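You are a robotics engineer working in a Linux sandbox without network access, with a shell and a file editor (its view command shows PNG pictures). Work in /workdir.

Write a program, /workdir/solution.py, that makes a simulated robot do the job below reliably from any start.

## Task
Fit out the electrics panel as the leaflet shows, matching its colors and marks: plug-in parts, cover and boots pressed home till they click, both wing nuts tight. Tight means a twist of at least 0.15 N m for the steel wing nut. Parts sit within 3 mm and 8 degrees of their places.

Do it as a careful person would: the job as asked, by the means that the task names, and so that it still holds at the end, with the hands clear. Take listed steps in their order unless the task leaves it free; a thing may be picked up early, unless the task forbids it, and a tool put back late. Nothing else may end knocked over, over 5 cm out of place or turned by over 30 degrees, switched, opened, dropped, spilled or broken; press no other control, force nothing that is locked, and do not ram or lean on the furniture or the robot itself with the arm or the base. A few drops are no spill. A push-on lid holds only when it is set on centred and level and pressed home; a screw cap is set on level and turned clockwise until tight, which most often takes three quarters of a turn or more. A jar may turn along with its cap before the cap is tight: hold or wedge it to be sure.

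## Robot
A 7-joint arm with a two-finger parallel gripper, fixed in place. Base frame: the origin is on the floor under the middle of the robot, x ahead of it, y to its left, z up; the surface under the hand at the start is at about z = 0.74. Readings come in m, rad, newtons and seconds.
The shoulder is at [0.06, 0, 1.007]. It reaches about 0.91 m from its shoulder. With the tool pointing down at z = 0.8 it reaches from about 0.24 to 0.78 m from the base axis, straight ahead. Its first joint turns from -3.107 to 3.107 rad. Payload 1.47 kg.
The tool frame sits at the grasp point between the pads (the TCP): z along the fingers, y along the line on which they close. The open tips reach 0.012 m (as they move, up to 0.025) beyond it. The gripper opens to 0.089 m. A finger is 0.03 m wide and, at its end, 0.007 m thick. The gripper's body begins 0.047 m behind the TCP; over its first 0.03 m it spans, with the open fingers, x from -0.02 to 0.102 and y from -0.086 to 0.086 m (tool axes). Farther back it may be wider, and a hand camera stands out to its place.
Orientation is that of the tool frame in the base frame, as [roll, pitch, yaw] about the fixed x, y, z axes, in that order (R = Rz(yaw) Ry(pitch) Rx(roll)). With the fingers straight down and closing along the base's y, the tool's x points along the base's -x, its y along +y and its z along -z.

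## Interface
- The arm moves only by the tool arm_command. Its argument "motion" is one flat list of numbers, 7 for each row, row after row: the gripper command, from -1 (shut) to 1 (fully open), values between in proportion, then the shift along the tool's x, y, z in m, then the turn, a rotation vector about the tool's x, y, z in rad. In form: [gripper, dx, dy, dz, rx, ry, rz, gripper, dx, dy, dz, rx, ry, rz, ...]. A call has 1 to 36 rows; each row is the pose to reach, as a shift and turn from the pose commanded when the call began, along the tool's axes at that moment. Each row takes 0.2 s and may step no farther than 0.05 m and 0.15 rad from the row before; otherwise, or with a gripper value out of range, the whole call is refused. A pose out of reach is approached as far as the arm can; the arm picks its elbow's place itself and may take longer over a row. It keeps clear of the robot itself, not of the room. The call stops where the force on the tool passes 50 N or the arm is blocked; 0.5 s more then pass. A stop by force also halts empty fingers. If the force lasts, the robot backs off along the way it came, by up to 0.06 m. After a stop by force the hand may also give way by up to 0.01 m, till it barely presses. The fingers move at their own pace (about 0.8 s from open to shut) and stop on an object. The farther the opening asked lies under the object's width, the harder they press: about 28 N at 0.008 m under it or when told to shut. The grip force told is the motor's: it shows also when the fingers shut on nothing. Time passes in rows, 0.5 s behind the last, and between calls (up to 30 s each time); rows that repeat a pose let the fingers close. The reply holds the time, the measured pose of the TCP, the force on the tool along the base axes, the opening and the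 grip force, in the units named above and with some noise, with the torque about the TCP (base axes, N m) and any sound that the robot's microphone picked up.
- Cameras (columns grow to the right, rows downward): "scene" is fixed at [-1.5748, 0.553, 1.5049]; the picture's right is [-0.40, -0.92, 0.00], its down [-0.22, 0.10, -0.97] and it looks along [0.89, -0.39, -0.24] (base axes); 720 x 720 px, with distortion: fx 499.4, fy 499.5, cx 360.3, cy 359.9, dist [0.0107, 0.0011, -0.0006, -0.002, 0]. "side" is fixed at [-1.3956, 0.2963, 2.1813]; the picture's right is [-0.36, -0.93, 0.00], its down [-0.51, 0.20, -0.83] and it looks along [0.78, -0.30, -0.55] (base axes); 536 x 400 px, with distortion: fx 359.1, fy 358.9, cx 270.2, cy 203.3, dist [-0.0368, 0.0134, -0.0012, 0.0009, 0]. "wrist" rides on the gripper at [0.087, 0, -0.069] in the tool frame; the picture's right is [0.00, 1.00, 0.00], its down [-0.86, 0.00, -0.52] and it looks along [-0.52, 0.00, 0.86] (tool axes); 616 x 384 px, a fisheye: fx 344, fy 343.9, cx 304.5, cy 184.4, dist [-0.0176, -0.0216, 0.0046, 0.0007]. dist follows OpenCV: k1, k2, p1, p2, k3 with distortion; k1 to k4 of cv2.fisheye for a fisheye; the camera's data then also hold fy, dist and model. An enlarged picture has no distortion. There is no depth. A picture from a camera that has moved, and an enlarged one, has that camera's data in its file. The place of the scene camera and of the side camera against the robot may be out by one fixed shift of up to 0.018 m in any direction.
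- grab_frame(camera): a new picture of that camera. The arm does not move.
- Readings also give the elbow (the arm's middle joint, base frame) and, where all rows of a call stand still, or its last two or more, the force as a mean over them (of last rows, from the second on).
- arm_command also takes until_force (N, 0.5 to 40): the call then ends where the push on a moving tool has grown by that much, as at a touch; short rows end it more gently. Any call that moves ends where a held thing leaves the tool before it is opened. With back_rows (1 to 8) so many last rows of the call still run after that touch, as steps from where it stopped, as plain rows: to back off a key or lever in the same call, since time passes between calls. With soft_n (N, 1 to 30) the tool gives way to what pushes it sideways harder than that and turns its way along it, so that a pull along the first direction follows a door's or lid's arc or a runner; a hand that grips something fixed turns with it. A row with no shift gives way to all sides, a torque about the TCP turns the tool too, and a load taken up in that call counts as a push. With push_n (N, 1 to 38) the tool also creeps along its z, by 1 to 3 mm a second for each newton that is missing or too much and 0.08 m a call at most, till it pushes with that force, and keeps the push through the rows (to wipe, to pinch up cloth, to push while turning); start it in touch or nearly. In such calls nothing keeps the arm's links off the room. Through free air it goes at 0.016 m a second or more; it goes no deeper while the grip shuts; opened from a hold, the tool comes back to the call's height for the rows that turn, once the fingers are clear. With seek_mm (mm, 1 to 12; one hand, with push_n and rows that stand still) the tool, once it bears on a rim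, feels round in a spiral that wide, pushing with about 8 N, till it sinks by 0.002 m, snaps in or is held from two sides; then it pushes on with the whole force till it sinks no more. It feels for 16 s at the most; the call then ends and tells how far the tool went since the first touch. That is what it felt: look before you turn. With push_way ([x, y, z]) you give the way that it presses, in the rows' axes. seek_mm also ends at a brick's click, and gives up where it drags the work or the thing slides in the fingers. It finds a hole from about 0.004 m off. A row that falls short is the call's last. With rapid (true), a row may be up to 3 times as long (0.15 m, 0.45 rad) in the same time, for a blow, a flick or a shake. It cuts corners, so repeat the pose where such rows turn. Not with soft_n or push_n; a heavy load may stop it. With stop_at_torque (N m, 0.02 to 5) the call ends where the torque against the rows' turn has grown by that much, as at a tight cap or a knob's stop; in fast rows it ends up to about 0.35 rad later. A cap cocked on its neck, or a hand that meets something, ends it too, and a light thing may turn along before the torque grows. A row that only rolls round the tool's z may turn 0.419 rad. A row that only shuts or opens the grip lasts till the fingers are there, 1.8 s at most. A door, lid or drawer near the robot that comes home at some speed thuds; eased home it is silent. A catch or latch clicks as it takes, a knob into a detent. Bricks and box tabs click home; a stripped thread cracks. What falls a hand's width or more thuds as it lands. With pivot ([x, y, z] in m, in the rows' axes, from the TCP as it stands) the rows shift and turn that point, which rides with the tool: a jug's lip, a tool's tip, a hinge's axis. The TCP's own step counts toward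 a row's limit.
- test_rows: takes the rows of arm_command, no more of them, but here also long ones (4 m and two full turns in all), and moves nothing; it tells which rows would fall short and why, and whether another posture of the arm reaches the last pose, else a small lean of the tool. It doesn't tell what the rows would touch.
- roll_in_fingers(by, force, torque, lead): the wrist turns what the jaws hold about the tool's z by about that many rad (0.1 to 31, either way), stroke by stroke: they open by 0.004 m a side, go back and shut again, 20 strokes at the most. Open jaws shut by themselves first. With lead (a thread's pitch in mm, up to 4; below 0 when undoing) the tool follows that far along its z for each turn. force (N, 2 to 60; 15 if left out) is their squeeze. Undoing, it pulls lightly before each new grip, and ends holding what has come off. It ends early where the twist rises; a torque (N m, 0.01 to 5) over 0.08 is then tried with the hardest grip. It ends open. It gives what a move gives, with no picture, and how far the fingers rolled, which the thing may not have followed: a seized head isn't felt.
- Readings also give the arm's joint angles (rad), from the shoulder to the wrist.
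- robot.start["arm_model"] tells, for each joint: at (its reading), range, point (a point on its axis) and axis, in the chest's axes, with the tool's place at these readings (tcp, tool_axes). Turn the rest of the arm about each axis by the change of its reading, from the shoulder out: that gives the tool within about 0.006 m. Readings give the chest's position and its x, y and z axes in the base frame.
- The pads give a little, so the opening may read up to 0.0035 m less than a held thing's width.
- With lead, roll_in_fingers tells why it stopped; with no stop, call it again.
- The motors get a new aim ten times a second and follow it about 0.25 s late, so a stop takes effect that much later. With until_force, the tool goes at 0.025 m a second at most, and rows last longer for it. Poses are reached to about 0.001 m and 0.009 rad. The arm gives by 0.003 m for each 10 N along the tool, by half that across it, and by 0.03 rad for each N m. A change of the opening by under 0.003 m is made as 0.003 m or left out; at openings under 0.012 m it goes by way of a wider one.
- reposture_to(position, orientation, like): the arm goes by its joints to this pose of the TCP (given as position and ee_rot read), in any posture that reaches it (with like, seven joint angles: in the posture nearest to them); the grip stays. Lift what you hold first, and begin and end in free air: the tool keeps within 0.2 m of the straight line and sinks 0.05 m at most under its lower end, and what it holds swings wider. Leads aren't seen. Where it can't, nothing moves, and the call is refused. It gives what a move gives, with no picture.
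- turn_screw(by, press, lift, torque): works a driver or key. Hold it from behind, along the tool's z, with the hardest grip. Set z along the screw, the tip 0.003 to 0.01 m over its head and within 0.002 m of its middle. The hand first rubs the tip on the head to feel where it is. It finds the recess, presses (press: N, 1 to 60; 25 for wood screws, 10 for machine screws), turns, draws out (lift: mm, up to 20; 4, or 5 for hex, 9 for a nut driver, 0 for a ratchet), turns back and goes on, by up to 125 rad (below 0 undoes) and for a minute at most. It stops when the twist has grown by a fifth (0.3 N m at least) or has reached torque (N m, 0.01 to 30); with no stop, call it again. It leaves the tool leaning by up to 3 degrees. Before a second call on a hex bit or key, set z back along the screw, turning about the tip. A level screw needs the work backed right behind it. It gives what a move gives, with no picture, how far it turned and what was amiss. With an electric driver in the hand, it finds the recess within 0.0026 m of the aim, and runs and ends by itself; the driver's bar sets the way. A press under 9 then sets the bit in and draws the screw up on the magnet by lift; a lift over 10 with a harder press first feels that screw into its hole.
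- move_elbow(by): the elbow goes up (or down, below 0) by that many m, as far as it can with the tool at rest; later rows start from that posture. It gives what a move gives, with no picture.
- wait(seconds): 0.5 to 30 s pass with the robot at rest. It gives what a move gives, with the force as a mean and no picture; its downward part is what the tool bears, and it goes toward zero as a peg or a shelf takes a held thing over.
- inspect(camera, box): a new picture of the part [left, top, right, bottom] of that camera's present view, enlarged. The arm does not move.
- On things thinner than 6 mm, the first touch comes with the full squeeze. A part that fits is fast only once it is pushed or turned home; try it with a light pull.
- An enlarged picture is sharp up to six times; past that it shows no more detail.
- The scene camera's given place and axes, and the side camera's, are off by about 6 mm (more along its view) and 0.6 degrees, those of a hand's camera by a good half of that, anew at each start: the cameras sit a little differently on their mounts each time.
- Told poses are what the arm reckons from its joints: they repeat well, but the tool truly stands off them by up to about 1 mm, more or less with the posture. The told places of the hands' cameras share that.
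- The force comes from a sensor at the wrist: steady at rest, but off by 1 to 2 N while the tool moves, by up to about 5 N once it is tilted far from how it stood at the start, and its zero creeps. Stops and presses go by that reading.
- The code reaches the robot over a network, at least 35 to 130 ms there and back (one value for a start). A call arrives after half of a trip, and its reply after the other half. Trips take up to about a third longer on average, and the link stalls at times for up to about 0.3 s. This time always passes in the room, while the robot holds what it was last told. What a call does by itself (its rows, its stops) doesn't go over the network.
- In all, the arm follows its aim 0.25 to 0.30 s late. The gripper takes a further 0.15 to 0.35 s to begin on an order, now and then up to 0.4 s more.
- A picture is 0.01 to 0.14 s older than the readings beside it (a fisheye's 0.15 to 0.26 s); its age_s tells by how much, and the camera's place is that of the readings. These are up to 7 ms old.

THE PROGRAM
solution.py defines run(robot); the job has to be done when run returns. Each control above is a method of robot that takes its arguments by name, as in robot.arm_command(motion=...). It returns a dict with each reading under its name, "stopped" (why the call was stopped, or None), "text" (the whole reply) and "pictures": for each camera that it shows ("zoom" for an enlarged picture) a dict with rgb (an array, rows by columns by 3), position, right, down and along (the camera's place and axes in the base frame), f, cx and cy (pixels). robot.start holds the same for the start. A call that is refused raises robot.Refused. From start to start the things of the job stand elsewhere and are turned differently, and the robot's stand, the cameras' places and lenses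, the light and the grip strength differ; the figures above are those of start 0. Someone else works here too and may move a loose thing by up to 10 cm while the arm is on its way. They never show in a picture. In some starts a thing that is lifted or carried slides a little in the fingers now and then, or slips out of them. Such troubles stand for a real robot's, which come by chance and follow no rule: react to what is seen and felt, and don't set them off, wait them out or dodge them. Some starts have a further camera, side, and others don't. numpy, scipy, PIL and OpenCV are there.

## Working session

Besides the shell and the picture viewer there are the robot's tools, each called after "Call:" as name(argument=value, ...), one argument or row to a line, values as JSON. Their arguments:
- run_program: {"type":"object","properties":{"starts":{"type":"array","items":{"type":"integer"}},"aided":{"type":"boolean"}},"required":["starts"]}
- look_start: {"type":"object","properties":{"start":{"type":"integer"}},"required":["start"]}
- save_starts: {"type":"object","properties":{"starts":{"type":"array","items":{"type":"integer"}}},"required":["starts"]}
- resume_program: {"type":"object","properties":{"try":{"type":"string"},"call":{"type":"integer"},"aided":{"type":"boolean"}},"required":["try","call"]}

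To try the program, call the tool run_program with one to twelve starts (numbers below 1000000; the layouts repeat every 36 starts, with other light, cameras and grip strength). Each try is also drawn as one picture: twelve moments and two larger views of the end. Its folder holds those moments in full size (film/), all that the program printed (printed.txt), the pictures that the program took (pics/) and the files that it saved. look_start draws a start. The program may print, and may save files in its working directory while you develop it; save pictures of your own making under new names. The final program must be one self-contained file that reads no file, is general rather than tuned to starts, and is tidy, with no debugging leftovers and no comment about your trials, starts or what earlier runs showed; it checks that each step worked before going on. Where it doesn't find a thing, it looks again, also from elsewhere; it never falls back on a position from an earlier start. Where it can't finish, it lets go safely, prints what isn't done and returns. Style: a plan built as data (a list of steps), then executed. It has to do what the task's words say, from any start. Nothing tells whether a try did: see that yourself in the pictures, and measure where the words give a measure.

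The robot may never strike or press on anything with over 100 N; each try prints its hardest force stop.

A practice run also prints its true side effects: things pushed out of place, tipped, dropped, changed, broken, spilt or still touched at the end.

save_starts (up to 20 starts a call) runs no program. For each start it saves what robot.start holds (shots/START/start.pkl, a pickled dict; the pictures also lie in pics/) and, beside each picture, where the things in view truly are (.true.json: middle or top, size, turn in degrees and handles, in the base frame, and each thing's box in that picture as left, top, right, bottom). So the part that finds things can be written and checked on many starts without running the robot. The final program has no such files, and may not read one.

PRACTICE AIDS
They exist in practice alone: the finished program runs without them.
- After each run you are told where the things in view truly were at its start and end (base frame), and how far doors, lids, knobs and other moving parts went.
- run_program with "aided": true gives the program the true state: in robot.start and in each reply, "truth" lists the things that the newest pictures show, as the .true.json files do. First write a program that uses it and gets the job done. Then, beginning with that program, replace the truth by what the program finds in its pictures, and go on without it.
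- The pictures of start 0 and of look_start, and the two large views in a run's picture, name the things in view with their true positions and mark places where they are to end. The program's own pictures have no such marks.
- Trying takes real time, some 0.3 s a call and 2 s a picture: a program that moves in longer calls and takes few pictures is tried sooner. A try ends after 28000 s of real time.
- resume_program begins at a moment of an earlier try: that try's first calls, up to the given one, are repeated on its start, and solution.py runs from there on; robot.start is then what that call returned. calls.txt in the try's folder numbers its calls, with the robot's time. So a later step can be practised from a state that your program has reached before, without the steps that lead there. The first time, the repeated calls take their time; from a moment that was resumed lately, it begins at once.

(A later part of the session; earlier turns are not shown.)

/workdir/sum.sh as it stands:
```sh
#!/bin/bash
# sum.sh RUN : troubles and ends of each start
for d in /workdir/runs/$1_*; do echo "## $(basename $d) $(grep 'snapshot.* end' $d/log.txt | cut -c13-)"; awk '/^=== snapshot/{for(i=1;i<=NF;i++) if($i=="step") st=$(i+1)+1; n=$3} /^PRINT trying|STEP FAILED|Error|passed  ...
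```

```bash
cd /workdir; cat src/55_planner.py src/60_hands.py
```

```text
# ---------------------------------------------------------------- choosing grips

PLAY, RELEASE, HOVER, GRAZE = 4.5, 3.5, 35.0, 1.1
FINGERINGS = [(0, 0), *itertools.product((42, 62, 88), (1, -1))]


@functools.lru_cache(maxsize=64)
def jaw_boxes(width, play):
    """The room that the hand takes while it shuts on a part or lets go of it."""
    return joined([hand_boxes(width), hand_boxes(width + 2 * play)])


def way_up(T):
    """The way up that keeps within the plane of the pads."""
    return unit(Z - T[2, 1] * T[:3, 1])


class Spot:
    """A pose of a part, and how well the hand gets at it there with each grip."""

    def __init__(self, chain, kind, pose, obstacles, play, anchor):
        self.chain, self.pose, self.obstacles, self.play, self.anchor = chain, pose, obstacles, play, anchor
        self.grips, costs, axes = kind.grips
        upward = pose[2, :3] @ axes
        lean, roll = np.arccos(np.clip(-upward[:, 2], -1, 1)) / DEG, np.arcsin(np.clip(abs(upward[:, 1]), 0, 1)) / DEG
        sight = np.arcsin(upward @ unit((87, 0, -90))) / DEG
        self.effort = costs / 2 + (lean / 55) ** 2 + (roll / 18) ** 2 + (np.maximum(30 - sight, 0) / 22) ** 2
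        self.effort[(lean > 76) | (roll > 28) | (sight < 8)] = np.inf
        self.tightness = functools.lru_cache(maxsize=None)(self._tightness)
        self.reaches = functools.lru_cache(maxsize=None)(self._reaches)

    def _tightness(self, index):
        grip = self.grips[index]
        T = self.pose @ grip.base
        room = clearance(moved(jaw_boxes(grip.width, self.play), T), self.obstacles, grip.shifts[0] @ T[:3, :3].T)
        return np.where(room > 0.4, 1 / (np.abs(room) + 0.5) - 0.22, np.inf)

    def _reaches(self, index, offset):
        T = self.pose @ self.grips[index].base @ shift(self.grips[index].shifts[0][offset])
        return self.chain.reaches(T, shift(1.3 * HOVER * way_up(T)) @ T)


Move = collections.namedtuple('Move', 'cost hold width spot')
Drag = collections.namedtuple('Drag', 'hand gap way')
NO_MOVE = Move(np.inf, None, None, None)


def link(start, ends, bound=np.inf):
    """The best hold that serves both where a part lies and at one of the spots where it is wanted."""
    best = NO_MOVE._replace(cost=bound)
    efforts = np.array([start.effort + end.effort for end in ends])
    for which, index in zip(*np.unravel_index(np.argsort(efforts, axis=None), efforts.shape)):
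        if efforts[which, index] >= best.cost:
            break
        grip, end = start.grips[index], ends[which]
        shifts, poorness = grip.shifts
        if not len(shifts) or np.isinf(end.tightness(index)).all():
            continue
        costs = efforts[which, index] + poorness + start.tightness(index) + end.tightness(index)
        offset = costs.argmin()
        if costs[offset] < best.cost and start.reaches(index, offset) and end.reaches(index, offset):
            best = Move(costs[offset], grip.base @ shift(shifts[offset]), grip.width, end)
    return best if best.spot else NO_MOVE


class Planner:
    """Finds the next move of a part toward its place, by way of halts where one grip won't do."""

    def __init__(self, bench):
        self.bench, self.chance, self.whim = bench, np.random.default_rng(0), 0.0

    def spots(self, thing, poses, play=PLAY, anchor=None):
        """Spots at these poses; the fingertips may graze what is below them, and a whim makes retries differ."""
        obstacles = moved(self.bench.obstacles(thing), shift(-GRAZE * Z))
        spots = [Spot(self.bench.arm.chain, thing.kind, T, obstacles, play, anchor) for T in poses]
        for spot in spots:
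            spot.effort += self.whim * self.chance.random(len(spot.effort))
        return spots

    def seats(self, thing, pose, anchor):
        """The spots at which a part is let go in its seat; some parts need their firm grip there."""
        kind = thing.kind
        spots = self.spots(thing, kind.twins(pose)[:8], RELEASE, anchor)
        for spot in spots if kind.firm else ():
            spot.effort[[grip.width != kind.firm or grip.turn != 0 for grip in spot.grips]] = np.inf
        return spots

    def vacant(self, thing, T, *without):
        """Whether nothing is in the way of a part at this pose."""
        boxes = moved(thing.shape.cases, raised(T, 1.2))
        return all(clearance(boxes, moved(other.shape.cases, other.pose), horizon=9)[0] > (-0.6 if other.fixed else 8)
                   for other in self.bench.known(thing, *without))

    def laid(self, thing, places, anchor=None, rests=None):
        """Spots at which a part lies steadily at these places."""
        kind = thing.kind
        poses = [place @ T for place in places for rest in rests or kind.rests[:kind.steady] for T in kind.twins(rest)[:2]]
        return self.spots(thing, [T for T in poses if self.vacant(thing, T)], anchor=anchor)

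    def tops(self, names, turns=12):
        """Places on top of fitted parts."""
        return [other.pose @ shift(other.shape.hull[:, 2].max() * Z) @ spin(2 * np.pi * k / turns * Z)
                for other in self.bench.known() if other.fixed and other.name in names for k in range(turns)]

    def corners(self):
        """Places where a fuse lies across a corner, so that the fingers can reach below it."""
        blocks = [(self.bench.panel.pose @ shift(-62, -59.5, DECK), 27.7, 117)]
        blocks += [(place, 49, 77) for place in self.tops(['ignition unit'], 1)]
        return [T @ shift(x, y, 0) @ spin(heading(np.sign([-y, x])) * Z) @ shift(0, 9.4, 0)
                for T, length, width in blocks for x, y in rectangle(0, 0, length, width)]

    def clearings(self, thing, count=3):
        """Places on the table with the most room round them."""
        bench = self.bench
        points = [carry(bench.panel.pose, (x, y, 0)) for x in range(-140, 141, 20) for y in range(-420, 421, 20)]
        points = np.array([(x, y, bench.table()) for x, y, _ in points if 350 < np.hypot(x, y) < 660])
        probe = (np.array([[0, 0, 50.0]]), np.eye(3)[None], np.array([[1, 1, 48.0]]))
        room, places = clearance(probe, bench.clutter(thing), points, horizon=200.0), []
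        for _ in range(count):
            point = points[room.argmax()]
            places += [shift(point) @ spin(k * 30 * DEG * Z) for k in range(12)]
            room[np.linalg.norm(points - point, axis=1) < 120] = 0
        return places

    def perches(self, thing):
        """Raised spots at which a small part can be taken with a leaning hand."""
        if thing.name.endswith('fuse'):
            places = self.corners()
        else:
            places = self.tops(['relay', 'ignition unit'] if thing.name == 'wing nut' else ['ignition unit'])
        return self.laid(thing, places if thing.shape.radius < 35 else [], self.bench.panel)

    def floors(self, thing):
        return self.laid(thing, self.clearings(thing))

    def brinks(self, thing):
        """Spots at which a toppled cover is let go so far tilted that it falls toward upright."""
        angle, spots = 35 if thing.pose[2, 2] > -0.5 else 110, []
        for height, tilt in itertools.product(range(6, 60, 10), rolled(angle, -angle)):
            poses = [raised(place, height) @ resting(thing.shape, tilt) for place in self.clearings(thing, 2)]
            for spot in self.spots(thing, [T for T in poses if self.vacant(thing, T)]):
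                spot.effort[:] = height / 12
                spots.append(spot)
        return spots

    def stands(self, thing):
        """Spots at which a part stands upright, ready for its firm grip."""
        if thing.name == 'wing nut':
            return self.laid(thing, self.tops(['relay', 'ignition unit']), self.bench.panel, UPRIGHT)[::2]
        rack = self.bench.named('rack')
        poses = [T for k in range(6) for T in thing.kind.twins(rack.pose @ shift(0, 30 * (k - 2.5), RACK_TOP))]
        return self.spots(thing, [T for T in poses if self.vacant(thing, T, rack)], anchor=rack)

    def toward(self, thing, start, goals):
        """The move to one of the goals, or to a halt from which the next move gets there."""
        best = link(start, goals)
        cost = best.cost
        for halts in (self.perches, self.floors) if cost > 4.5 else ():
            rough = [((start.effort + halt.effort).min() + min((halt.effort + goal.effort).min() for goal in goals), halt)
                     for halt in halts(thing)]
            for least, halt in sorted(rough, key=lambda item: item[0]):
                if least + 2 >= cost:
                    break
                first = link(start, [halt], cost - 2)
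                total = 2 + first.cost + (link(halt, goals, cost - 2 - first.cost).cost if first.spot else 0)
                if total < cost:
                    best, cost = first, total
            if best.spot:
                break
        return best

    def next_move(self, thing, goals):
        start, = self.spots(thing, [thing.pose])
        move = link(start, goals) if thing.kind.firm else self.toward(thing, start, goals)
        if thing.kind.firm and not move.spot:
            onward = [(link(stand, goals).cost, stand) for stand in self.stands(thing)]
            for cost, stand in onward:
                stand.effort += cost - min(cost for cost, _ in onward) if cost < np.inf else cost
            move = self.toward(thing, start, [stand for _, stand in onward]) if onward else move
        return move if move.spot else self.aside(thing)

    def aside(self, thing):
        """The move to a clearing or, where the jaws can't take a part safely, a drag to where they can."""
        start, = self.spots(thing, [thing.pose])
        halts = self.brinks(thing) if thing.name == 'cover' and thing.pose[2, 2] < 0.5 else self.floors(thing)
        move = link(start, halts, 7.0)
        move = move if move.spot else next(self.drags(thing), None) or link(start, halts)
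        if move is NO_MOVE:
            thing.enough = SURE
            raise Trouble(f'there is no way to grip the {thing.name}')
        return move

    def ways(self, thing, obstacles):
        """Ways to slide a part into the open: short and free ones first, with a little chance so that retries differ."""
        bench, ways = self.bench, []
        foot, ahead = carry(thing.pose, thing.shape.hull)[:, 2].min(), heading(bench.panel.pose[:3, 0])
        centres, axes, halves = moved(thing.shape.cases, thing.pose)
        core = (centres, axes, np.maximum(halves - 3, 0.1))
        for length, angle in itertools.product((20, 35, 50, 70, 95, 125), range(0, 360, 15)):
            way = length * level(ahead + angle * DEG)
            room = clearance(core, obstacles, np.linspace(0 * way, way, length // 4))
            end = np.r_[(thing.middle() + way)[:2], bench.floor(thing, thing.middle() + way)]
            if room.min() > min(-2.2, room[0] - 1) and end[2] < foot + 3:
                spot, = self.spots(thing, [frame(level(heading(thing.pose[:3, 0])), Z, end) @ thing.kind.rests[0]], PLAY + 2)
                toppling = abs(unit(way) @ thing.pose[:3, 1]) * bool(thing.kind.firm)
                ways.append((30 * min(room.min(), 1) + 40 * toppling - 10 * (foot - end[2]) - length
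                             - 30 * link(spot, [spot], 6.0).cost + 25 * self.chance.random(), way))
        return [way for merit, way in ranked(ways) if merit > -np.inf]

    def drags(self, thing):
        """Ways to move a part with a fingertip: from behind it if there is room, or else from on top."""
        obstacles, hull = self.bench.obstacles(thing), carry(thing.pose, thing.shape.hull)
        body, top = moved(thing.shape.cases, thing.pose), hull[hull[:, 2] > hull[:, 2].max() - 1].mean(0)
        floors = [self.bench.table() + height for height in (1.5, 7.5) if hull[:, 2].min() - 3 < self.bench.table() + height < top[2] - 2]
        ways = self.ways(thing, obstacles)
        for way, floor in itertools.product(ways, floors):
            for T, gap in self.fingerings(np.r_[thing.middle()[:2], floor], way):
                steps = np.outer(np.arange(thing.shape.radius + 24), -unit(way))
                gaps = clearance(moved(hand_boxes(gap), T), body, steps)
                if gaps.min() < -1.5 and gaps[-1] > 2.5:
                    back = steps[np.flatnonzero(gaps <= 2.5)[-1] + 1]
                    yield from self.sweeps(shift(back) @ T, gap, way + 3 * unit(way), obstacles, 0)
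        for way in ways:
            for T, gap in self.fingerings(top - unit(way) * np.ptp(hull @ unit(way)) / 8, way):
                yield from self.sweeps(T, gap, way, obstacles, 5)

    def fingerings(self, point, way):
        """Poses of the hand with one fingertip, or both shut, at a point; broadside to a way first."""
        ahead = heading(self.bench.panel.pose[:3, 0])
        faces = [start + turn * DEG for start in (heading(way), ahead) for turn in (90, -90, 0, 180)] + [heading(point)]
        for lean, face, (gap, finger) in itertools.product((0, 20, 35, 50), faces, FINGERINGS):
            yield hand_pose(point, face, lean * DEG) @ shift(14 * bool(lean), finger * (gap / 2 + 3), -fingertip(gap)), gap

    def sweeps(self, T, gap, way, obstacles, dip):
        """The drag that begins at or just beside a pose of the hand, if there is room for it."""
        path = np.linspace(0 * way, way, 2 + int(np.linalg.norm(way) / 6))
        offsets = np.outer((0, 1.5, -1.5, 3, -3, 4.5, -4.5), T[:3, 1])
        room = clearance(moved(hand_boxes(gap), T), obstacles, (offsets[:, None] + path).reshape(-1, 3), 1.4)
        room = room.reshape(len(offsets), -1).min(1).round(1)
        T = shift(offsets[room.argmax()]) @ T
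        if room.max() > 0.7 and self.bench.arm.chain.reaches(T, raised(T, HOVER), shift(way) @ T):
            yield Drag(raised(T, -dip), gap, way)


# ---------------------------------------------------------------- handling

MOST_PUSH = 45.0
PROBES = [(0, 0), (1.3, 0), (-1.3, 0), (0, 1.3), (0, -1.3), (2.4, 0.8), (-2.4, -0.8), (2.4, -0.8), (-2.4, 0.8)]


class Hands:
    """Takes parts, puts them down and presses them home."""

    def __init__(self, bench, planner):
        self.bench, self.planner, self.arm = bench, planner, bench.arm
        self.load = self.seating = self.width = self.posture = None

    def take(self, thing, move):
        """Grips a part and lifts it."""
        arm, bench = self.arm, self.bench
        goal = thing.pose @ move.hold
        up = way_up(goal)
        arm.grip(move.width + 2 * PLAY)
        arm.travel(shift(HOVER * up) @ goal, bench.obstacles())
        view, others = bench.view(thing.middle(), thing.shape.radius + 6), bench.others(thing)
        poses = [fit(thing.shape, T, [view], (2, 2, 0.05, 0.2, 0.2, 3), (3, 2, 1, 0.6, 0.4), others)
                 for T in (thing.pose, align(thing.kind, thing.pose, view, 5, others))]
        merit, pose = ranked((rating(thing.kind, T, [view], others), T) for T in poses)[0]
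        if merit < 0.7 * GLIMPSE:
            thing.lose()
            raise Trouble(f'the {thing.name} is not where it was')
        thing.pose, goal = pose, pose @ move.hold
        arm.line(shift((HOVER - 8) * up) @ goal)
        if arm.touch(goal, 6, step=5) > 2.5:
            raise Trouble(f'something is in the way of the fingers at the {thing.name}')
        arm.grip(move.width - 10)
        self.load, self.width, self.posture = thing, move.width, arm.aim
        self.seating = self.centred(inverse(arm.pose) @ pose, move.hold)
        thing.lose()
        thing.handled, thing.enough = True, LIKELY
        arm.line(shift(HOVER * up) @ arm.aim, step=12)
        self.feel()

    @staticmethod
    def centred(seating, hold):
        """A part's pose in the hand once the jaws have squared it up."""
        off = seating @ hold
        return shift(off[:3, 3] * (1, 0, 1)) @ spin(rotvec(off)[1] * Y) @ inverse(hold)

    def holding(self):
        return max(self.width - 4, 1.2) < self.arm.gap < self.width + 2

    def feel(self):
        if not self.holding():
            raise Trouble(f'the {self.load.name} is not in the fingers')

    def sight(self, view, others):
        """Measures the held part anew: it sits as it was gripped, unless the view clearly shows that it has slid."""
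        arm, kind = self.arm, KINDS.get(f'squeezed {self.load.name}', self.load.kind)
        pose, jaws = arm.pose @ self.seating, arm.pose[:3, 1]
        middle = carry(pose, kind.shape.middle)
        for shape, T in others:
            if np.linalg.norm(carry(T, shape.middle) - middle) < shape.radius + 120:
                view.discount(shape, T, [(kind.shape, pose), *[other for other in others if other[1] is not T]])
        across = unit(cross(jaws, middle - view.eye))
        downs = [-way_up(arm.pose), arm.pose[:3, :3] @ self.posture[:3, :3].T @ -way_up(self.posture)]
        guesses = [(1.4, across, 0, 0, (0.5, 0.3, 0.03, 0.4, 0.15, 0.4))]
        guesses += [(1.2, down, slide, 0, (2, 0.3, 0.2, 0.4, 0.5, 0.4)) for down in downs for slide in (2, 4, 6, 8)]
        guesses += [(1.0, way, slide, turn, (3, 0.3, 2, 0.4, 8, 0.4)) for turn in (-12, 0, 12)
                    for way, slide in [(downs[0], 5), *itertools.product([across], (-6, -3, 0, 3, 6))]]
        guesses = guesses[:1] if kind.elusive else guesses
        poses = [fit(kind.shape, shift(middle + slide * way) @ spin(turn * DEG * jaws) @ shift(-middle) @ pose, [view], slack,
                     (2.5, 1.6, 1, 0.6, 0.4, 0.3)[odds > 1:], others, frame(way, cross(way, jaws))[:3, :3])
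                 for odds, way, slide, turn, slack in guesses]
        merits = np.array([odds * rating(kind, T, [view], others, 0.2) for (odds, *_), T in zip(guesses, poses)])
        if merits.max() > 0.15:
            self.seating = inverse(arm.pose) @ poses[merits.argmax()]

    def carry_to(self, target):
        self.arm.travel(target @ inverse(self.seating), self.bench.obstacles(), [moved(self.load.shape.cases, self.seating)])
        self.feel()

    def bring(self, target, height, anchor):
        """Carries the part to above a pose, measures it and what it is to go on, and gives the pose as seen from there."""
        arm, bench, thing = self.arm, self.bench, self.load
        self.carry_to(raised(target, height))
        site = carry(target, thing.shape.middle)
        views = [bench.view([site + height * Z, site], thing.shape.radius + 4)]
        if self.width != thing.kind.firm:
            self.sight(views[0], bench.others())
        if anchor is None:
            return target
        views.append(bench.view(site, 70))
        others = bench.others(anchor) + [(thing.shape, arm.pose @ self.seating)]
        seen = fit(anchor.shape, anchor.pose, views, (1, 1, 0.08, 0.05, 0.05, 0.15), (2, 1.4, 1, 0.6, 0.4, 0.3), others)
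        if rating(anchor.kind, seen, views, others) < 0.25 and not anchor.fixed:
            anchor.lose()
            raise Trouble(f'the {anchor.name} is not where it was')
        return seen @ inverse(anchor.pose) @ target

    def lower(self, target, start, end, force):
        """Lowers the part from one height above a pose toward another; tells at which height it met resistance."""
        self.arm.line(raised(target, start) @ inverse(self.seating))
        height = end + self.arm.touch(raised(target, end) @ inverse(self.seating), force, 1.0 + force / 6)
        self.load.last = raised(target, min(height, start - 5))
        self.feel()
        return height

    def enter(self, seat, anchor, depth, inside, end, force, taken=lambda: True):
        """Leads the part into a seat that begins `depth` above home, feeling round till it is below `inside` and taken.

        Where the part has slid in the fingers, the way in shows by being clearly lower than the rim.
        """
        seen, self.arm.sounds = self.bring(seat, depth + 9, anchor), []
        camera = spin(heading(self.arm.camera()[:3, 3] - seen[:3, 3]) * Z)
        probes, felt = PROBES[:None if anchor.fixed else 5], {}
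        while probes:
            probe = probes.pop(0)
            height = self.lower(shift(carry(camera, (*probe, 0))) @ seen, depth + 3, end, force)
            if height < inside and taken():
                return seen
            self.arm.line(raised(self.arm.aim, max(depth + 7 - height, 3)))
            felt[probe] = height
            best = min(felt, key=felt.get)
            if inside <= felt[best] < min(max(felt.values()) - 3, inside + 2):
                inside, probes = felt[best] + 0.8, [best] + probes
        raise Trouble(f'the {self.load.name} does not go in')

    def release(self, play):
        arm, thing = self.arm, self.load
        thing.pose, thing.enough, self.load = arm.pose @ self.seating, GLIMPSE, None
        arm.grip(self.width + 2 * play)
        arm.line(shift(HOVER * way_up(arm.aim)) @ arm.aim, step=12)

    def lay(self, spot):
        """Puts the part down at a halt."""
        thing = self.load
        if spot.anchor is not None and spot.anchor.name == 'rack':
            self.enter(spot.pose, spot.anchor, 6.6, 3.5, -1.5, 3)
        else:
            self.lower(self.bring(spot.pose, 14, spot.anchor), 6, -2, 3)
        self.release(PLAY)
        thing.pose = spot.pose

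    def drag(self, thing, move):
        """Slides a part along with a fingertip, bearing on it lightly if the tip has come down on its top."""
        arm = self.arm
        arm.grip(move.gap)
        arm.travel(raised(move.hand, HOVER), self.bench.obstacles())
        arm.line(raised(move.hand, 18))
        if arm.touch(move.hand, 3) > 1.5:
            arm.line(raised(arm.aim, -1.8))
        arm.touch(shift(move.way) @ arm.aim, 15, step=5)
        thing.pose, thing.enough = shift(move.way) @ thing.pose, LIKELY
        arm.line(shift(-2 * unit(move.way)) @ arm.aim)
        arm.line(raised(arm.aim, HOVER), step=12)

    def relocate(self, thing, move):
        """Brings a part to a halt, and finds out how it has come to lie there."""
        if isinstance(move, Drag):
            self.drag(thing, move)
        else:
            self.take(thing, move)
            self.lay(move.spot)
        self.bench.locate(thing)

    def press(self, thing, seat):
        """Presses on the top of a part with shut fingers; tells whether it clicked or lies at home."""
        arm, bench = self.arm, self.bench
        top, obstacles = carry(seat, thing.shape.hull[:, 2].max() * Z), bench.obstacles(thing)
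        goals = [hand_pose(top + fingertip(2) * Z, heading(seat[:3, 0]) + k * np.pi / 2, lean * DEG)
                 for lean in (0, 10, -10) for k in range(4)]
        goal = next((T for T in goals if clearance(moved(hand_boxes(2), T), obstacles)[0] > 0.5
                     and arm.chain.reaches(raised(T, HOVER), T)), None)
        if goal is None:
            raise Trouble(f'there is no way to press the {thing.name}')
        arm.grip(0)
        arm.travel(raised(goal, 24), bench.obstacles())
        arm.line(raised(goal, 16))
        proud = arm.touch(raised(goal, -3), 4) - 3
        if not -2 < proud < 10:
            raise Trouble(f'the {thing.name} does not stand in its seat')
        clicked = arm.push(goal[2, 3] - 2.5, MOST_PUSH)
        arm.line(raised(goal, HOVER))
        return clicked or proud < 1

    def recover(self):
        """Gets the hand empty and clear of things."""
        arm, thing = self.arm, self.load
        arm.aim = arm.pose
        if thing is not None and thing.fixed:
            return self.release(RELEASE)
        if thing is not None:
            thing.haunts.insert(0, arm.pose[:3, 3])
        if arm.pose[2, 3] < self.bench.table() + 170:
            arm.line(shift(HOVER * way_up(arm.aim)) @ arm.aim, step=12)
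        if thing is not None and arm.gripping():
            self.set_aside()
        self.load = None

    def set_aside(self):
        """Puts down whatever is in the fingers, where there is room."""
        arm, thing = self.arm, self.load
        for place in self.planner.clearings(thing):
            pose = spin(heading(place[:3, 0]) * Z) @ self.posture @ self.seating
            hull = carry(pose, thing.shape.hull)
            target = shift(place[:3, 3] - np.r_[hull[:, :2].mean(0), hull[:, 2].min()]) @ pose
            hand = raised(target, 25) @ inverse(self.seating)
            if arm.chain.reaches(hand) and clearance(moved(hand_boxes(89), hand), self.bench.obstacles())[0] > 3:
                try:
                    arm.travel(hand, self.bench.obstacles(), [moved(thing.shape.cases, self.seating, 5.0)])
                except Trouble:
                    if arm.gripping():
                        continue
                break
        if not arm.gripping():
            return thing.haunts.insert(0, arm.pose[:3, 3])
        arm.touch(raised(arm.aim, self.bench.table() - arm.aim[2, 3]), 4, step=3)
        self.width = arm.gap
        self.release(PLAY)
        thing.enough = LIKELY
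        thing.lose()

    def withdraw(self):
        """Leaves the hand empty and well above the work."""
        arm = self.arm
        self.recover()
        arm.line(arm.chain.above(arm.aim, self.bench.table() + 260, arm.joints)[0], step=30)
```

```bash
cd /workdir; ./sum.sh 053 | grep -v matmul | sed -n '100,200p' | cut -c1-130; cat xr.py; cat ev.sh
```

```text
  s14 (from 682): the bar is nowhere to be seen
  s14 (from 682): STEP FAILED 15 bar it went wrong 4 times
  s14 #1283  heard: thud
  s14 (from 682): the red boot is not in the fingers
  s14 (from 682): the red boot does not come into the right grip
  s14 (from 682): the battery is not where it was
  s14 (from 682): STEP FAILED 22 red boot it went wrong 4 times
  s14 (from 682): STEP FAILED 23 black boot it went wrong 4 times
## 053_start177  1500 end t 2582 real 2986 cpu 756 MB 335
  s1 (from 52): the ignition unit is not in the fingers
  s1 (from 52): the ignition unit is not home
  s1 (from 52): the ignition unit is not home
  s1 (from 52): the ignition unit is not home
  s1 (from 52): STEP FAILED 1 ignition unit it went wrong 4 times
  s1 (from 52): the cover is not in the fingers
  s1 (from 52): the cover does not come into the right grip
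  s1 (from 52): the arm refused a move (it found no way there; nothing moved)
  s1 (from 52): the arm refused a move (it found no way there; nothing moved)
  s1 (from 52): STEP FAILED 12 cover it went wrong 4 times
  s1 (from 52): the pad is not in the fingers
  s1 (from 52): the arm fell short (None)
  s14 #594  heard: thud
  s14 (from 574): the battery is not in the fingers
  s14 (from 574): the battery does not come into the right grip
  s14 (from 574): the battery is nowhere to be seen
  s14 (from 574): the battery does not come into the right grip
  s14 (from 574): STEP FAILED 14 battery it went wrong 4 times
  s14 (from 574): the bar is not in the fingers
  s14 (from 574): the bar is not home
  s14 (from 574): the bar is not home
  s14 (from 574): the bar is not home
  s14 (from 574): STEP FAILED 15 bar it went wrong 4 times
  s14 (from 574): the red boot is not in the fingers
  s14 (from 574): something is in the way of the fingers at the red boot
  s14 (from 574): the red boot is not in the fingers
  s14 (from 574): something is in the way of the fingers at the red boot
  s14 (from 574): STEP FAILED 22 red boot it went wrong 4 times
  s14 (from 574): the black boot is not in the fingers
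  s14 (from 574): the black boot does not come into the right grip
  s14 (from 574): the black boot does not come into the right grip
  s14 #1421  heard: thud
  s14 #1422  heard: thud
  s14 (from 574): there is no way to grip the black boot
  s14 (from 574): STEP FAILED 23 black boot it went wrong 4 times
## 053_start178  958 end t 1584 real 2050 cpu 438 MB 369
  s1 (from 80): the ignition unit is not in the fingers
  s1 (from 80): the ignition unit is not home
  s1 (from 80): the ignition unit is not home
  s1 (from 80): the ignition unit is not home
  s1 (from 80): STEP FAILED 1 ignition unit it went wrong 4 times
  s1 (from 80): the cover is not in the fingers
  s13 (from 325): the pad is not in the fingers
  s13 (from 325): something is in the way of the fingers at the pad
  s13 (from 325): something is in the way of the fingers at the pad
  s14 #457  heard: thud
  s14 (from 437): the battery is not in the fingers
  s15 (from 502): the bar is not in the fingers
  s16 #608  heard: thud
  s16 (from 577): the red boot is not in the fingers
  s23 #739  heard: thud
  s23 (from 720): the black boot is not in the fingers
  s23 (from 720): the black boot is not home
  s23 (from 720): the black boot is not in the fingers
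## 053_start179  1062 end t 1854 real 2328 cpu 537 MB 443
  s1 (from 52): the ignition unit is not where it was
  s1 (from 52): the ignition unit is not in the fingers
  s1 (from 52): the ignition unit is not home
  s1 (from 52): the ignition unit is not home
  s1 (from 52): STEP FAILED 1 ignition unit it went wrong 4 times
  s1 #245  heard: thud
  s1 (from 52): the cover is not in the fingers
  s1 (from 52): the cover is not home
  s13 (from 464): the pad is not in the fingers
  s13 (from 464): there is no way to grip the pad
  s13 (from 464): there is no way to grip the pad
  s13 (from 464): there is no way to grip the pad
  s13 (from 464): STEP FAILED 13 pad it went wrong 4 times
  s13 #534  heard: thud
  s13 (from 464): the battery is not in the fingers
  s13 (from 464): the battery is not in the fingers
  s13 (from 464): the battery is not home
  s13 (from 464): the battery is not home
  s13 (from 464): STEP FAILED 14 battery it went wrong 4 times
  s13 (from 464): there is no way to grip the bar
  s13 (from 464): there is no way to grip the bar
  s13 (from 464): there is no way to grip the bar
  s13 (from 464): there is no way to grip the bar
  s13 (from 464): STEP FAILED 15 bar it went wrong 4 times
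  s13 #671  heard: thud
  s13 (from 464): the red boot is not in the fingers
  s13 (from 464): the red boot is not in the fingers
  s13 (from 464): the red boot is nowhere to be seen
  s13 (from 464): the red boot is not where it was
  s13 (from 464): STEP FAILED 22 red boot it went wrong 4 times
  s13 #965  heard: thud, thud
  s13 (from 464): the black boot is not in the fingers
  s13 (from 464): the camera cannot get there
  s13 (from 464): the camera cannot get there
  s13 (from 464): the camera cannot get there
  s13 (from 464): STEP FAILED 23 black boot it went wrong 4 times
## 053_start183  1133 end t 1942 real 2429 cpu 552 MB 395
# dev harness: logging, overlays, snapshots
import pickle,time,base64,traceback,sys,resource
np.set_printoptions(precision=2,suppress=True,linewidth=200)
class Dev:
    limit=5000; calls=0; views=[]; n=0; job=None; t0=0; lines=[]; all={}
def log(*a):
    with open('log.txt','a') as f: f.write(' '.join(map(str,a))+'\n')
def show(T): return 'p%s r%s'%(T[:3,3].round(1),(Rotation.from_matrix(T[:3,:3]).as_euler('xyz')/DEG).round(1))
def local(T):
    P=Dev.job.bench.panel.pose
    return T if P is None else inverse(P)@T
def desc(T): return 'L%d%s'%(round(np.arccos(np.clip(-T[2,2],-1,1))/DEG),'u' if T[2,0]>0.02 else 'd' if T[2,0]<-0.02 else '')+(' R%d'%(np.arcsin(T[2,1])/DEG) if abs(T[2,1])>0.05 else '')
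class Proxy:
    def __init__(s,robot,start): s.r=robot; s.Refused=robot.Refused; s.start=start
    def __getattr__(s,n):
        def f(**k):
            if time.time()-Dev.t0>Dev.limit: raise TimeoutError('dev time limit')
            try: o=getattr(s.r,n)(**k)
            except s.Refused as e:
                log('   REFUSED',n,e,Dev.job.arm.joints.round(2),np.round(k.get('like',0),2)); raise
            Dev.calls+=1
            if n=='inspect':
                Dev.truth=o.get('truth')
                for t in Dev.truth or (): Dev.all[t['name'],tuple(t['centre'])]=t
            if n!='inspect' and (n!='wait' or 'heard' in o['text']) and Dev.job:
                p=carry(local(np.eye(4)),np.array(o['position'])*1000); kk={a:b for a,b in k.items() if a not in('motion','position','orientation','like')}
                snd=' '.join(l for l in o['text'].split('\n') if l.startswith('heard'))
                log('   #%d t%.0f %s%s %s p%s F%s M%s g%.1f %s %s'%(Dev.calls,o['t'],n[:3],len(k.get('motion',()))//7 or '',kk or '',p.round(1),np.round(o['ft_force'],1),np.round(o['torque'],2),o['finger_gap']*1000,str(o['stopped'] or '').replace('the force on the tool changed by as much as was asked','FORCE').split('; the commanded')[0][:140],snd))
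                with open('text.txt','a') as g: g.write('# %d %s\n'%(Dev.calls,o['text']))
            return o
        return f
_rating=rating
def rating(kind,T,views,others=(),play=0.8):
    m=_rating(kind,T,views,others,play)
    for v in views:
        fits=v.__dict__.setdefault('fits',{})
        if m>=fits.get(id(kind),(-1,))[0]: fits[id(kind)]=(m,kind,T,others)
    return m
_view=Bench.view
def view(self,points,margin):
    flush(True); v=_view(self,points,margin); v.no=Dev.calls; v.tool=self.arm.pose; v.gap=self.arm.gap; Dev.views.append(v); return v
Bench.view=view
def flush(dead=False):
    names={id(k):n for n,k in KINDS.items()}; keep=[]
    for v in Dev.views:
        if dead and sys.getrefcount(v)>3: keep.append(v); continue
        im=np.ascontiguousarray(v.rgb.astype(np.uint8)[:,:,::-1]); tx=[]
        for m,kind,T,others in getattr(v,'fits',{}).values():
            p,px,n,o=v.edges(kind.shape,T,others); tx.append('%s %.2f'%(names[id(kind)][:9],m))
            for q,k in zip(px,o): cv2.circle(im,tuple(np.round(q*8).astype(int)),8,(255,0,255) if k else (0,255,0),-1,cv2.LINE_AA,3)
        im=im[::-1,::-1].copy(); cv2.putText(im,'; '.join(tx[:3]),(3,im.shape[0]-8),0,0.6,(0,255,255),2)
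        cv2.imwrite('v%04d.jpg'%v.no,im,[cv2.IMWRITE_JPEG_QUALITY,90])
        pickle.dump(dict(rgb=v.rgb.astype(np.uint8),position=v.told[:3,3]/1000,right=v.told[:3,0],down=v.told[:3,1],along=v.told[:3,2],f=v.focal,cx=v.centre[0],cy=v.centre[1],tool=v.tool,gap=v.gap,fits=[(m,names[id(k)],T) for m,k,T,o in getattr(v,'fits',{}).values()]),open('v%04d.pkl'%v.no,'wb'))
    Dev.views=keep
def brief(x):
    if isinstance(x,Thing): return x.name+(' '+show(local(x.pose)) if x.pose is not None else '')
    if isinstance(x,Move): return 'move %.1f w%.0f -> %s %s'%(x.cost,x.width,desc(x.spot.pose@x.hold),show(local(x.spot.pose))) if x.spot else 'NO MOVE'
    if isinstance(x,Drag): return 'drag %s %s g%d way %s'%(desc(x.hand),show(local(x.hand)),x.gap,(x.way@Dev.job.bench.panel.pose[:3,:3]).round())
    if isinstance(x,np.ndarray) and x.shape==(4,4): return show(local(x))
    if isinstance(x,(Fit,Tighten)): return x.part
    if isinstance(x,Spot): return 'spot'
    if isinstance(x,tuple): return '('+', '.join(map(brief,x))+')'
    if isinstance(x,list): return '[%d]'%len(x)
    if isinstance(x,(float,np.floating)): return '%.2f'%x
    return str(x)[:60]
NAMES={'battery pad':'pad','small battery':'battery','hold-down bar':'bar','steel wing nut':'wing nut','red terminal boot':'red boot','black terminal boot':'black boot','fuse cover':'cover','pad rest':'rest','unit rest':'cradle','fuse strip':'rack'}
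def true(thing,T):
    m=carry(T,thing.shape.middle); c=[t for t in getattr(Dev,'truth',None) or () if NAMES.get(t['name'],t['name'])==thing.name]
    if not c: return ''
    t=min(c,key=lambda t:np.linalg.norm(np.array(t['centre'])*1000-m)); return 'TRUE%s tilt%s'%((np.array(t['centre'])*1000-m).round(1),t['tilt'])
def trace(cls,names):
    for n in names.split():
        if not hasattr(cls,n): continue
        def w(self,*a,_f=getattr(cls,n),_n=n,**k):
            before=[x.name if isinstance(x,Thing) else '' for x in a[:1]]; h=Dev.job.hands; s0=h.seating; t=time.process_time()
            try: o=_f(self,*a,**k)
            except Trouble as e:
                log(_n,'TROUBLE',e); raise
            ex=''
            if _n=='examine': ex=show(local(a[0].pose))
            if _n=='take': ex='pick '+desc(Dev.job.arm.pose)
            if _n=='bring': c=a[0]; ex='in-hand change '+show(shift(carry(h.seating,h.load.shape.middle)-carry(s0,h.load.shape.middle))@spin(rotvec(h.seating@inverse(s0))))
            if _n=='bring': ex+=' '+true(h.load,Dev.job.arm.pose@h.seating)
            if _n=='examine': ex+=' '+true(a[0],a[0].pose)
            log('%s(%s) -> %s %s cpu%.1f'%(_n,', '.join(before),brief(o),ex,time.process_time()-t))
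            if _n in('take','bring'): snapshot(_n)
            return o
        setattr(cls,n,w)
trace(Bench,'examine search overlook'); trace(Planner,'next_move aside'); trace(Hands,'take bring lower press recover drag'); trace(Wrench,'start tighten')
def snapshot(tag=''):
    j=Dev.job; a=j.arm; h=j.hands; flush()
    st={k:v for k,v in a.robot.start.items() if k!='pictures' and k!='truth'}
    st['pictures']={'wrist':dict(a.lens,rgb=None)}
    pickle.dump(dict(start=st,mount=a.mount,opening=a.opening,aim=a.aim,tint=j.bench.tint,things=[(t.name,t.pose,t.fixed) for t in j.bench.things],calls=Dev.calls,
        hands=(j.bench.things.index(h.load) if h.load else None,h.seating,h.width),posture=h.posture,truth=Dev.all,handled=[t.handled for t in j.bench.things]),open('state%d.pkl'%Dev.calls,'wb'))
    if tag not in('take','bring'): log('=== snapshot',Dev.calls,tag,'t %.0f real %.0f cpu %.0f MB %.0f'%(a.reply['t'],time.time()-Dev.t0,time.process_time(),resource.getrusage(0).ru_maxrss/1e3))
def begin(robot):
    Dev.t0=time.time()
    if not STATE:
        Dev.job=Job(Proxy(robot,robot.start)); return Dev.job
    S=pickle.loads(base64.b64decode(STATE)); S['start']['pictures']['wrist']['rgb']=np.zeros((384,616,3),np.uint8)
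    j=Dev.job=Job(Proxy(robot,S['start'])); a=j.arm; b=j.bench; Dev.calls=S['calls']
    a.read(robot.start); a.aim=S.get('aim',a.pose); a.mount,a.opening,b.tint=S['mount'],S['opening'],S['tint']
    b.things=[]
    for n,T,f in S['things']:
        t=Thing(n,T); t.fixed=t.handled=f; b.things.append(t)
    for t,f in zip(b.things,S.get('handled',())): t.handled=f; t.enough=LIKELY if f else SURE
    b.panel=b.things[0]; k,j.hands.seating,j.hands.width=S['hands']; j.hands.load=None if k is None else b.things[k]; j.hands.posture=S.get('posture')
    return j
def run(robot):
    j=begin(robot)
    try: script(j)
    except Exception: log(traceback.format_exc())
    try: snapshot('end')
    except Exception: log(traceback.format_exc())
Job.persist.__kwdefaults__['tries']=4
def steps(j,ks):
    for k in ks:
        try: j.do(PLAN[k])
        except Trouble as e: log('STEP FAILED',k,PLAN[k][0],e); return
        snapshot('after step %d %s'%(k,PLAN[k][0]))
def prep(j):
    j.persist(j.prepare); snapshot('prepared'); Dev.truth=list(Dev.all.values()); log('    mount',show(j.arm.mount),show(j.bench.panel.pose))
    for t in j.bench.things: log('   ',brief(t),true(t,t.pose) if t.pose is not None else 'MISSING')
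def whole(j):
    prep(j)
    steps(j,range(len(PLAN)))
    j.hands.withdraw()
def print(*a):
    log('PRINT',*a)
    if sys.exc_info()[0] not in(None,Trouble): log('CRASH',traceback.format_exc())
def drops(j,names,ks):
    rng=np.random.default_rng(int(abs(j.arm.robot.start['position'][0]+j.arm.robot.start['position'][1])*1e6)); todo=list(names); h=j.hands; a=j.arm; _c=h.carry_to
    def carry_to(target):
        if h.load.name in todo and Dev.armed:
            todo.remove(h.load.name); goal=target@inverse(h.seating); load=[moved(h.load.shape.cases,h.seating)]
            start,stops=a.route(goal,j.bench.obstacles(),load); a.line(start,step=30)
            f=rng.uniform(0.1,0.8); q=a.joints+f*(stops[0]-a.joints); a.reposture(q,goal)
            way=unit((goal-a.aim)[:3,3]*(1,1,0)); a.line(raised(a.aim,8)); a.line(raised(a.aim,6)@spin(rng.normal(size=3)*(0.1,0.12,0)))
            old=a.opening; a.opening=h.width+14; log('DROP',h.load.name,show(local(a.pose@h.seating)))
            a.line(shift(50*way+20*Z)@a.aim,step=17); a.grip(old); h.feel()
        _c(target)
    h.carry_to=carry_to; Dev.armed=False
    prep(j); steps(j,[0]); Dev.armed=True
    for k in ks: steps(j,[k])
    j.hands.withdraw()
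#!/bin/bash
# ev.sh RUN [from] : events only
sed -n "/${2:-prepared}/,\$p" /workdir/runs/$1*/log.txt | grep -v -E '^(    |   #|PRINT)' | sed -E 's/ +/ /g; s/\[ /[/g; s/ cpu[0-9.]+//; s/-> None//' | cut -c1-${3:-150}
```

```bash
cd /workdir; for s in 171 177 178 179; do echo "## $s"; ./ev.sh 053_start$s 'after step 0 ' 190 | sed -n '1,/STEP FAILED 1 /p' | head -42; done
```

```text
## 171
=== snapshot 110 after step 0 ['red boot', 'black boot', 'green fuse', 'red fuse', 'yellow fuse', 'beige fuse', 'blue fuse', 'white fuse', 'wing nut'] t 174 real 226 cpu 41 MB 320
examine(ignition unit) -> 0.82 p[243.6 -237.3 7.8] r[-0. -0. 131.6] TRUE[0.6 -0.4 -0.3] tilt0
next_move(ignition unit) -> move 0.6 w78 -> L12u p[-138.7 378.7 8.8] r[0.1 -18. -44.9]
take(ignition unit)  pick L30u
DROP ignition unit p[156.5 54.4 312.2] r[9.2 -4.3 -161.9]
bring TROUBLE the ignition unit is not in the fingers
recover() 
examine(ignition unit) -> 0.05 p[244.3 -237.8 7.8] r[-0. -0. 131.7] TRUE[-273.3 -102.6 21.7] tilt47
search(ignition unit) -> [11]
examine(ignition unit) -> 0.23 p[63.5 6.3 26.2] r[-180. 0.1 -90.1] TRUE[27.1 -148.1 15.5] tilt47
examine(ignition unit) -> 0.23 p[63.7 6.4 26.2] r[-180. 0.1 -90.1] TRUE[27. -148.3 15.5] tilt47
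examine(ignition unit) -> 0.14 p[-1.8 -11.3 32.6] r[-0.1 0. 165.6] TRUE[60.9 -89.6 -3. ] tilt47
search(ignition unit) -> [3]
overlook() -> [10]
examine(ignition unit) -> 0.46 p[-32.2 -117.7 45. ] r[179.9 48.8 180. ] TRUE[4.3 4.1 -5.5] tilt47
next_move(ignition unit) -> move 1.1 w78 -> L30u p[-134.2 381.5 25.3] r[-121.5 89.9 73.7]
take(ignition unit)  pick L11d
bring() -> p[-134.2 381.5 25.3] r[-121.5 89.9 73.7] in-hand change p[-1.9 -0. -1.2] r[0.1 -4.3 -0.1] TRUE[-4.3 -7.6 -0.3] tilt88
lower() -> 0.42
examine(ignition unit) -> 0.74 p[-135.4 381.1 25.3] r[-121. 89.9 73.7] TRUE[-4.5 -7.4 -0.3] tilt90
next_move(ignition unit) -> move 3.0 w78 -> L20d p[58. -59. 29.] r[0. 0. 0.]
take(ignition unit)  pick L70u
bring() -> p[58. -58.2 26. ] r[-0. 0. -0.] in-hand change p[-0.6 0. -0.6] r[0.1 0. -0.1] TRUE[0.7 -0.2 7.8] tilt179
lower() -> 2.77
press(ignition unit) -> False
recover() 
examine(ignition unit) -> 0.75 p[58.7 -59.3 24. ] r[0.1 -0. 0.3] TRUE[0.2 0.8 9.7] tilt180
next_move(ignition unit) -> move 0.6 w50 -> L0 p[58. -59. 29.] r[0. 0. 0.]
take(ignition unit)  pick L0
bring() -> p[58.1 -58.6 26.1] r[-0. -0. -0.] in-hand change p[-0.3 -0.1 -0.3] r[-0. 0. -0.] TRUE[1.2 -1.1 9.6] tilt180
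lower() -> 3.03
press(ignition unit) -> False
recover() 
examine(ignition unit) -> 0.56 p[58.8 -60.5 24.6] r[-0.1 0. 179.3]
next_move(ignition unit) -> move 1.2 w50 -> L0 p[58. -59. 29.] r[0. 0. 0.]
take(ignition unit)  pick L0
bring() -> p[57.8 -58.8 26.1] r[-0. -0. -0.] in-hand change p[-0.2 -0. -0.2] r[-0. 0. 0.1] TRUE[1.2 -0.4 8.3] tilt180
lower() -> 3.09
press(ignition unit) -> False
recover() 
STEP FAILED 1 ignition unit it went wrong 4 times
## 177
=== snapshot 52 after step 0 ['red boot', 'black boot', 'green fuse', 'red fuse', 'yellow fuse', 'beige fuse', 'blue fuse', 'white fuse', 'wing nut'] t 67 real 227 cpu 63 MB 326
examine(ignition unit) -> 0.71 p[81.7 -348.4 9.3] r[-0.1 0.2 56.5]
next_move(ignition unit) -> move 0.1 w50 -> L0 p[58. -59. 29.] r[0. 0. 0.]
take(ignition unit)  pick L0
DROP ignition unit p[87.7 -149.6 83.5] r[4.3 0.1 19.5]
bring TROUBLE the ignition unit is not in the fingers
recover() 
examine(ignition unit) -> 0.05 p[82. -349.6 9.3] r[0.1 -0.2 -123.5]
search(ignition unit) -> [10]
examine(ignition unit) -> 0.61 p[132.7 -108.6 2.2] r[0.2 -0.1 -156.4]
next_move(ignition unit) -> move 1.2 w78 -> L10d p[58. -59. 29.] r[0. 0. 0.]
take(ignition unit)  pick L10d
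bring() -> p[59. -59.9 26. ] r[-0. 0. -0.] in-hand change p[-2.2 -0. -0. ] r[-0. 5.3 0. ]
lower() -> 3.06
press(ignition unit) -> False
recover() 
examine(ignition unit) -> 0.67 p[58.3 -59.5 23.5] r[0.2 0. 179.6]
next_move(ignition unit) -> move 1.3 w50 -> L10d p[58. -59. 29.] r[0. 0. 0.]
take(ignition unit)  pick L10d
bring() -> p[58.5 -59.7 26. ] r[0. 0. 0.] in-hand change p[0.1 0.1 0.3] r[0. -0.6 0.1]
lower() -> 3.44
press(ignition unit) -> False
recover() 
examine(ignition unit) -> 0.64 p[54.7 -54.9 23.9] r[0.2 0. 180. ]
next_move(ignition unit) -> move 1.7 w50 -> L10d p[58. -59. 29.] r[0. 0. 0.]
take(ignition unit)  pick L10d
bring() -> p[57.9 -59.5 26. ] r[0. 0. -0.1] in-hand change p[-0.6 0.1 -0.6] r[-0.1 -0. -0.1]
lower() -> 2.49
press(ignition unit) -> False
recover() 
STEP FAILED 1 ignition unit it went wrong 4 times
## 178
=== snapshot 80 after step 0 ['red boot', 'black boot', 'green fuse', 'red fuse', 'yellow fuse', 'beige fuse', 'blue fuse', 'white fuse', 'wing nut'] t 124 real 172 cpu 34 MB 329
examine(ignition unit) -> 0.79 p[-166.9 -4.8 7.8] r[-0. 0.1 -163.1] TRUE[0.3 1.2 -0.8] tilt0
next_move(ignition unit) -> move 0.1 w50 -> L0 p[58. -59. 29.] r[0. 0. 0.]
take(ignition unit)  pick L0
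DROP ignition unit p[-75.3 -25.4 95.8] r[12.2 11.8 121.9]
bring TROUBLE the ignition unit is not in the fingers
recover() 
examine(ignition unit) -> 0.06 p[-167.2 -7.8 7.8] r[0. -0.1 18. ] TRUE[57.3 -68.5 -0.8] tilt180
search(ignition unit) -> [9]
examine(ignition unit) -> 0.74 p[-175.7 -97.2 -1.3] r[-0.1 0.1 171.7] TRUE[-0.1 0.5 8.2] tilt180
next_move(ignition unit) -> move 0.9 w50 -> L10u p[58. -59. 29.] r[0. 0. 0.]
take(ignition unit)  pick L10u
bring() -> p[57.6 -59.2 26. ] r[-0. -0. -0.1] in-hand change p[-0.6 0. -0.6] r[-0. -0. 0.] TRUE[0. 0.3 7.8] tilt180
lower() -> 3.01
press(ignition unit) -> False
recover() 
examine(ignition unit) -> 0.55 p[57.7 -60.7 24.3] r[-0.1 0.1 -179.1] TRUE[-0.7 1.2 8.9] tilt180
next_move(ignition unit) -> move 1.3 w50 -> L10d p[58. -59. 29.] r[0. 0. 0.]
take(ignition unit)  pick L10d
bring() -> p[58.7 -59.3 26. ] r[0. -0. -0.] in-hand change p[0.3 0.2 0.3] r[0. -0. 0.] TRUE[0.6 -0.4 9. ] tilt180
lower() -> 2.70
press(ignition unit) -> False
recover() 
examine(ignition unit) -> 0.48 p[57.7 -61.3 24.8] r[0.1 -0.1 0.1]
next_move(ignition unit) -> move 1.5 w78 -> L10d p[58. -59. 29.] r[0. 0. 0.]
take(ignition unit)  pick L10d
bring() -> p[58.7 -58.6 26. ] r[-0. 0. 0.] in-hand change p[-0.1 -0.1 -0.1] r[-0.1 0. 0.1] TRUE[0.9 1.1 7.9] tilt180
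lower() -> 3.17
press(ignition unit) -> False
recover() 
STEP FAILED 1 ignition unit it went wrong 4 times
## 179
=== snapshot 52 after step 0 ['red boot', 'black boot', 'green fuse', 'red fuse', 'yellow fuse', 'beige fuse', 'blue fuse', 'white fuse', 'wing nut'] t 68 real 210 cpu 56 MB 332
examine(ignition unit) -> 0.76 p[-48.2 -198.3 7.9] r[-0. -0. 47.8]
next_move(ignition unit) -> move 0.1 w78 -> L0 p[58. -59. 29.] r[0. 0. 0.]
take TROUBLE the ignition unit is not where it was
recover() 
examine(ignition unit) -> 0.21 p[-32.7 -229.9 7.9] r[-0. -0. 50.7]
search(ignition unit) -> [13]
examine(ignition unit) -> 0.64 p[-50.8 -249.9 8.5] r[0.3 15.8 50.9]
next_move(ignition unit) -> move 0.5 w78 -> L10u p[58. -59. 29.] r[0. 0. 0.]
take(ignition unit)  pick L6d
DROP ignition unit p[30.1 -127.2 85.1] r[6.4 6. 20. ]
bring TROUBLE the ignition unit is not in the fingers
recover() 
examine(ignition unit) -> 0.05 p[-47. -247.9 7.9] r[-0. -0. 50.9]
search(ignition unit) -> [11]
examine(ignition unit) -> 0.69 p[50.9 -143.4 31.1] r[-158.7 90. 28.8]
next_move(ignition unit) -> move 2.7 w78 -> L22d p[-138.1 400. 8.6] r[-0. 18. -179.7]
take(ignition unit)  pick L50u
bring() -> p[-138.1 400. 8.6] r[-0. 18. -179.7] in-hand change p[-0.1 0. -0.1] r[-0. 0. 0.]
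lower() -> -1.84
examine(ignition unit) -> 0.64 p[-143.3 399.8 -1.1] r[-0. 0. -179.9]
next_move(ignition unit) -> move 1.2 w50 -> L0 p[58. -59. 29.] r[0. 0. 0.]
take(ignition unit)  pick L0
bring() -> p[58.9 -58.8 25.9] r[0. -0. -0.1] in-hand change p[0.5 0.3 0.5] r[0.1 0. 0. ]
lower() -> 2.54
press(ignition unit) -> False
recover() 
examine(ignition unit) -> 0.68 p[58.4 -58.8 24.7] r[-0. 0. -179.9]
next_move(ignition unit) -> move 1.9 w50 -> L0 p[58. -59. 29.] r[0. 0. 0.]
take(ignition unit)  pick L0
bring() -> p[57.9 -59.7 26. ] r[-0. 0. -0.1] in-hand change p[-0.2 0.2 -0.2] r[0.1 -0. -0. ]
lower() -> 2.78
press(ignition unit) -> False
recover() 
STEP FAILED 1 ignition unit it went wrong 4 times
```

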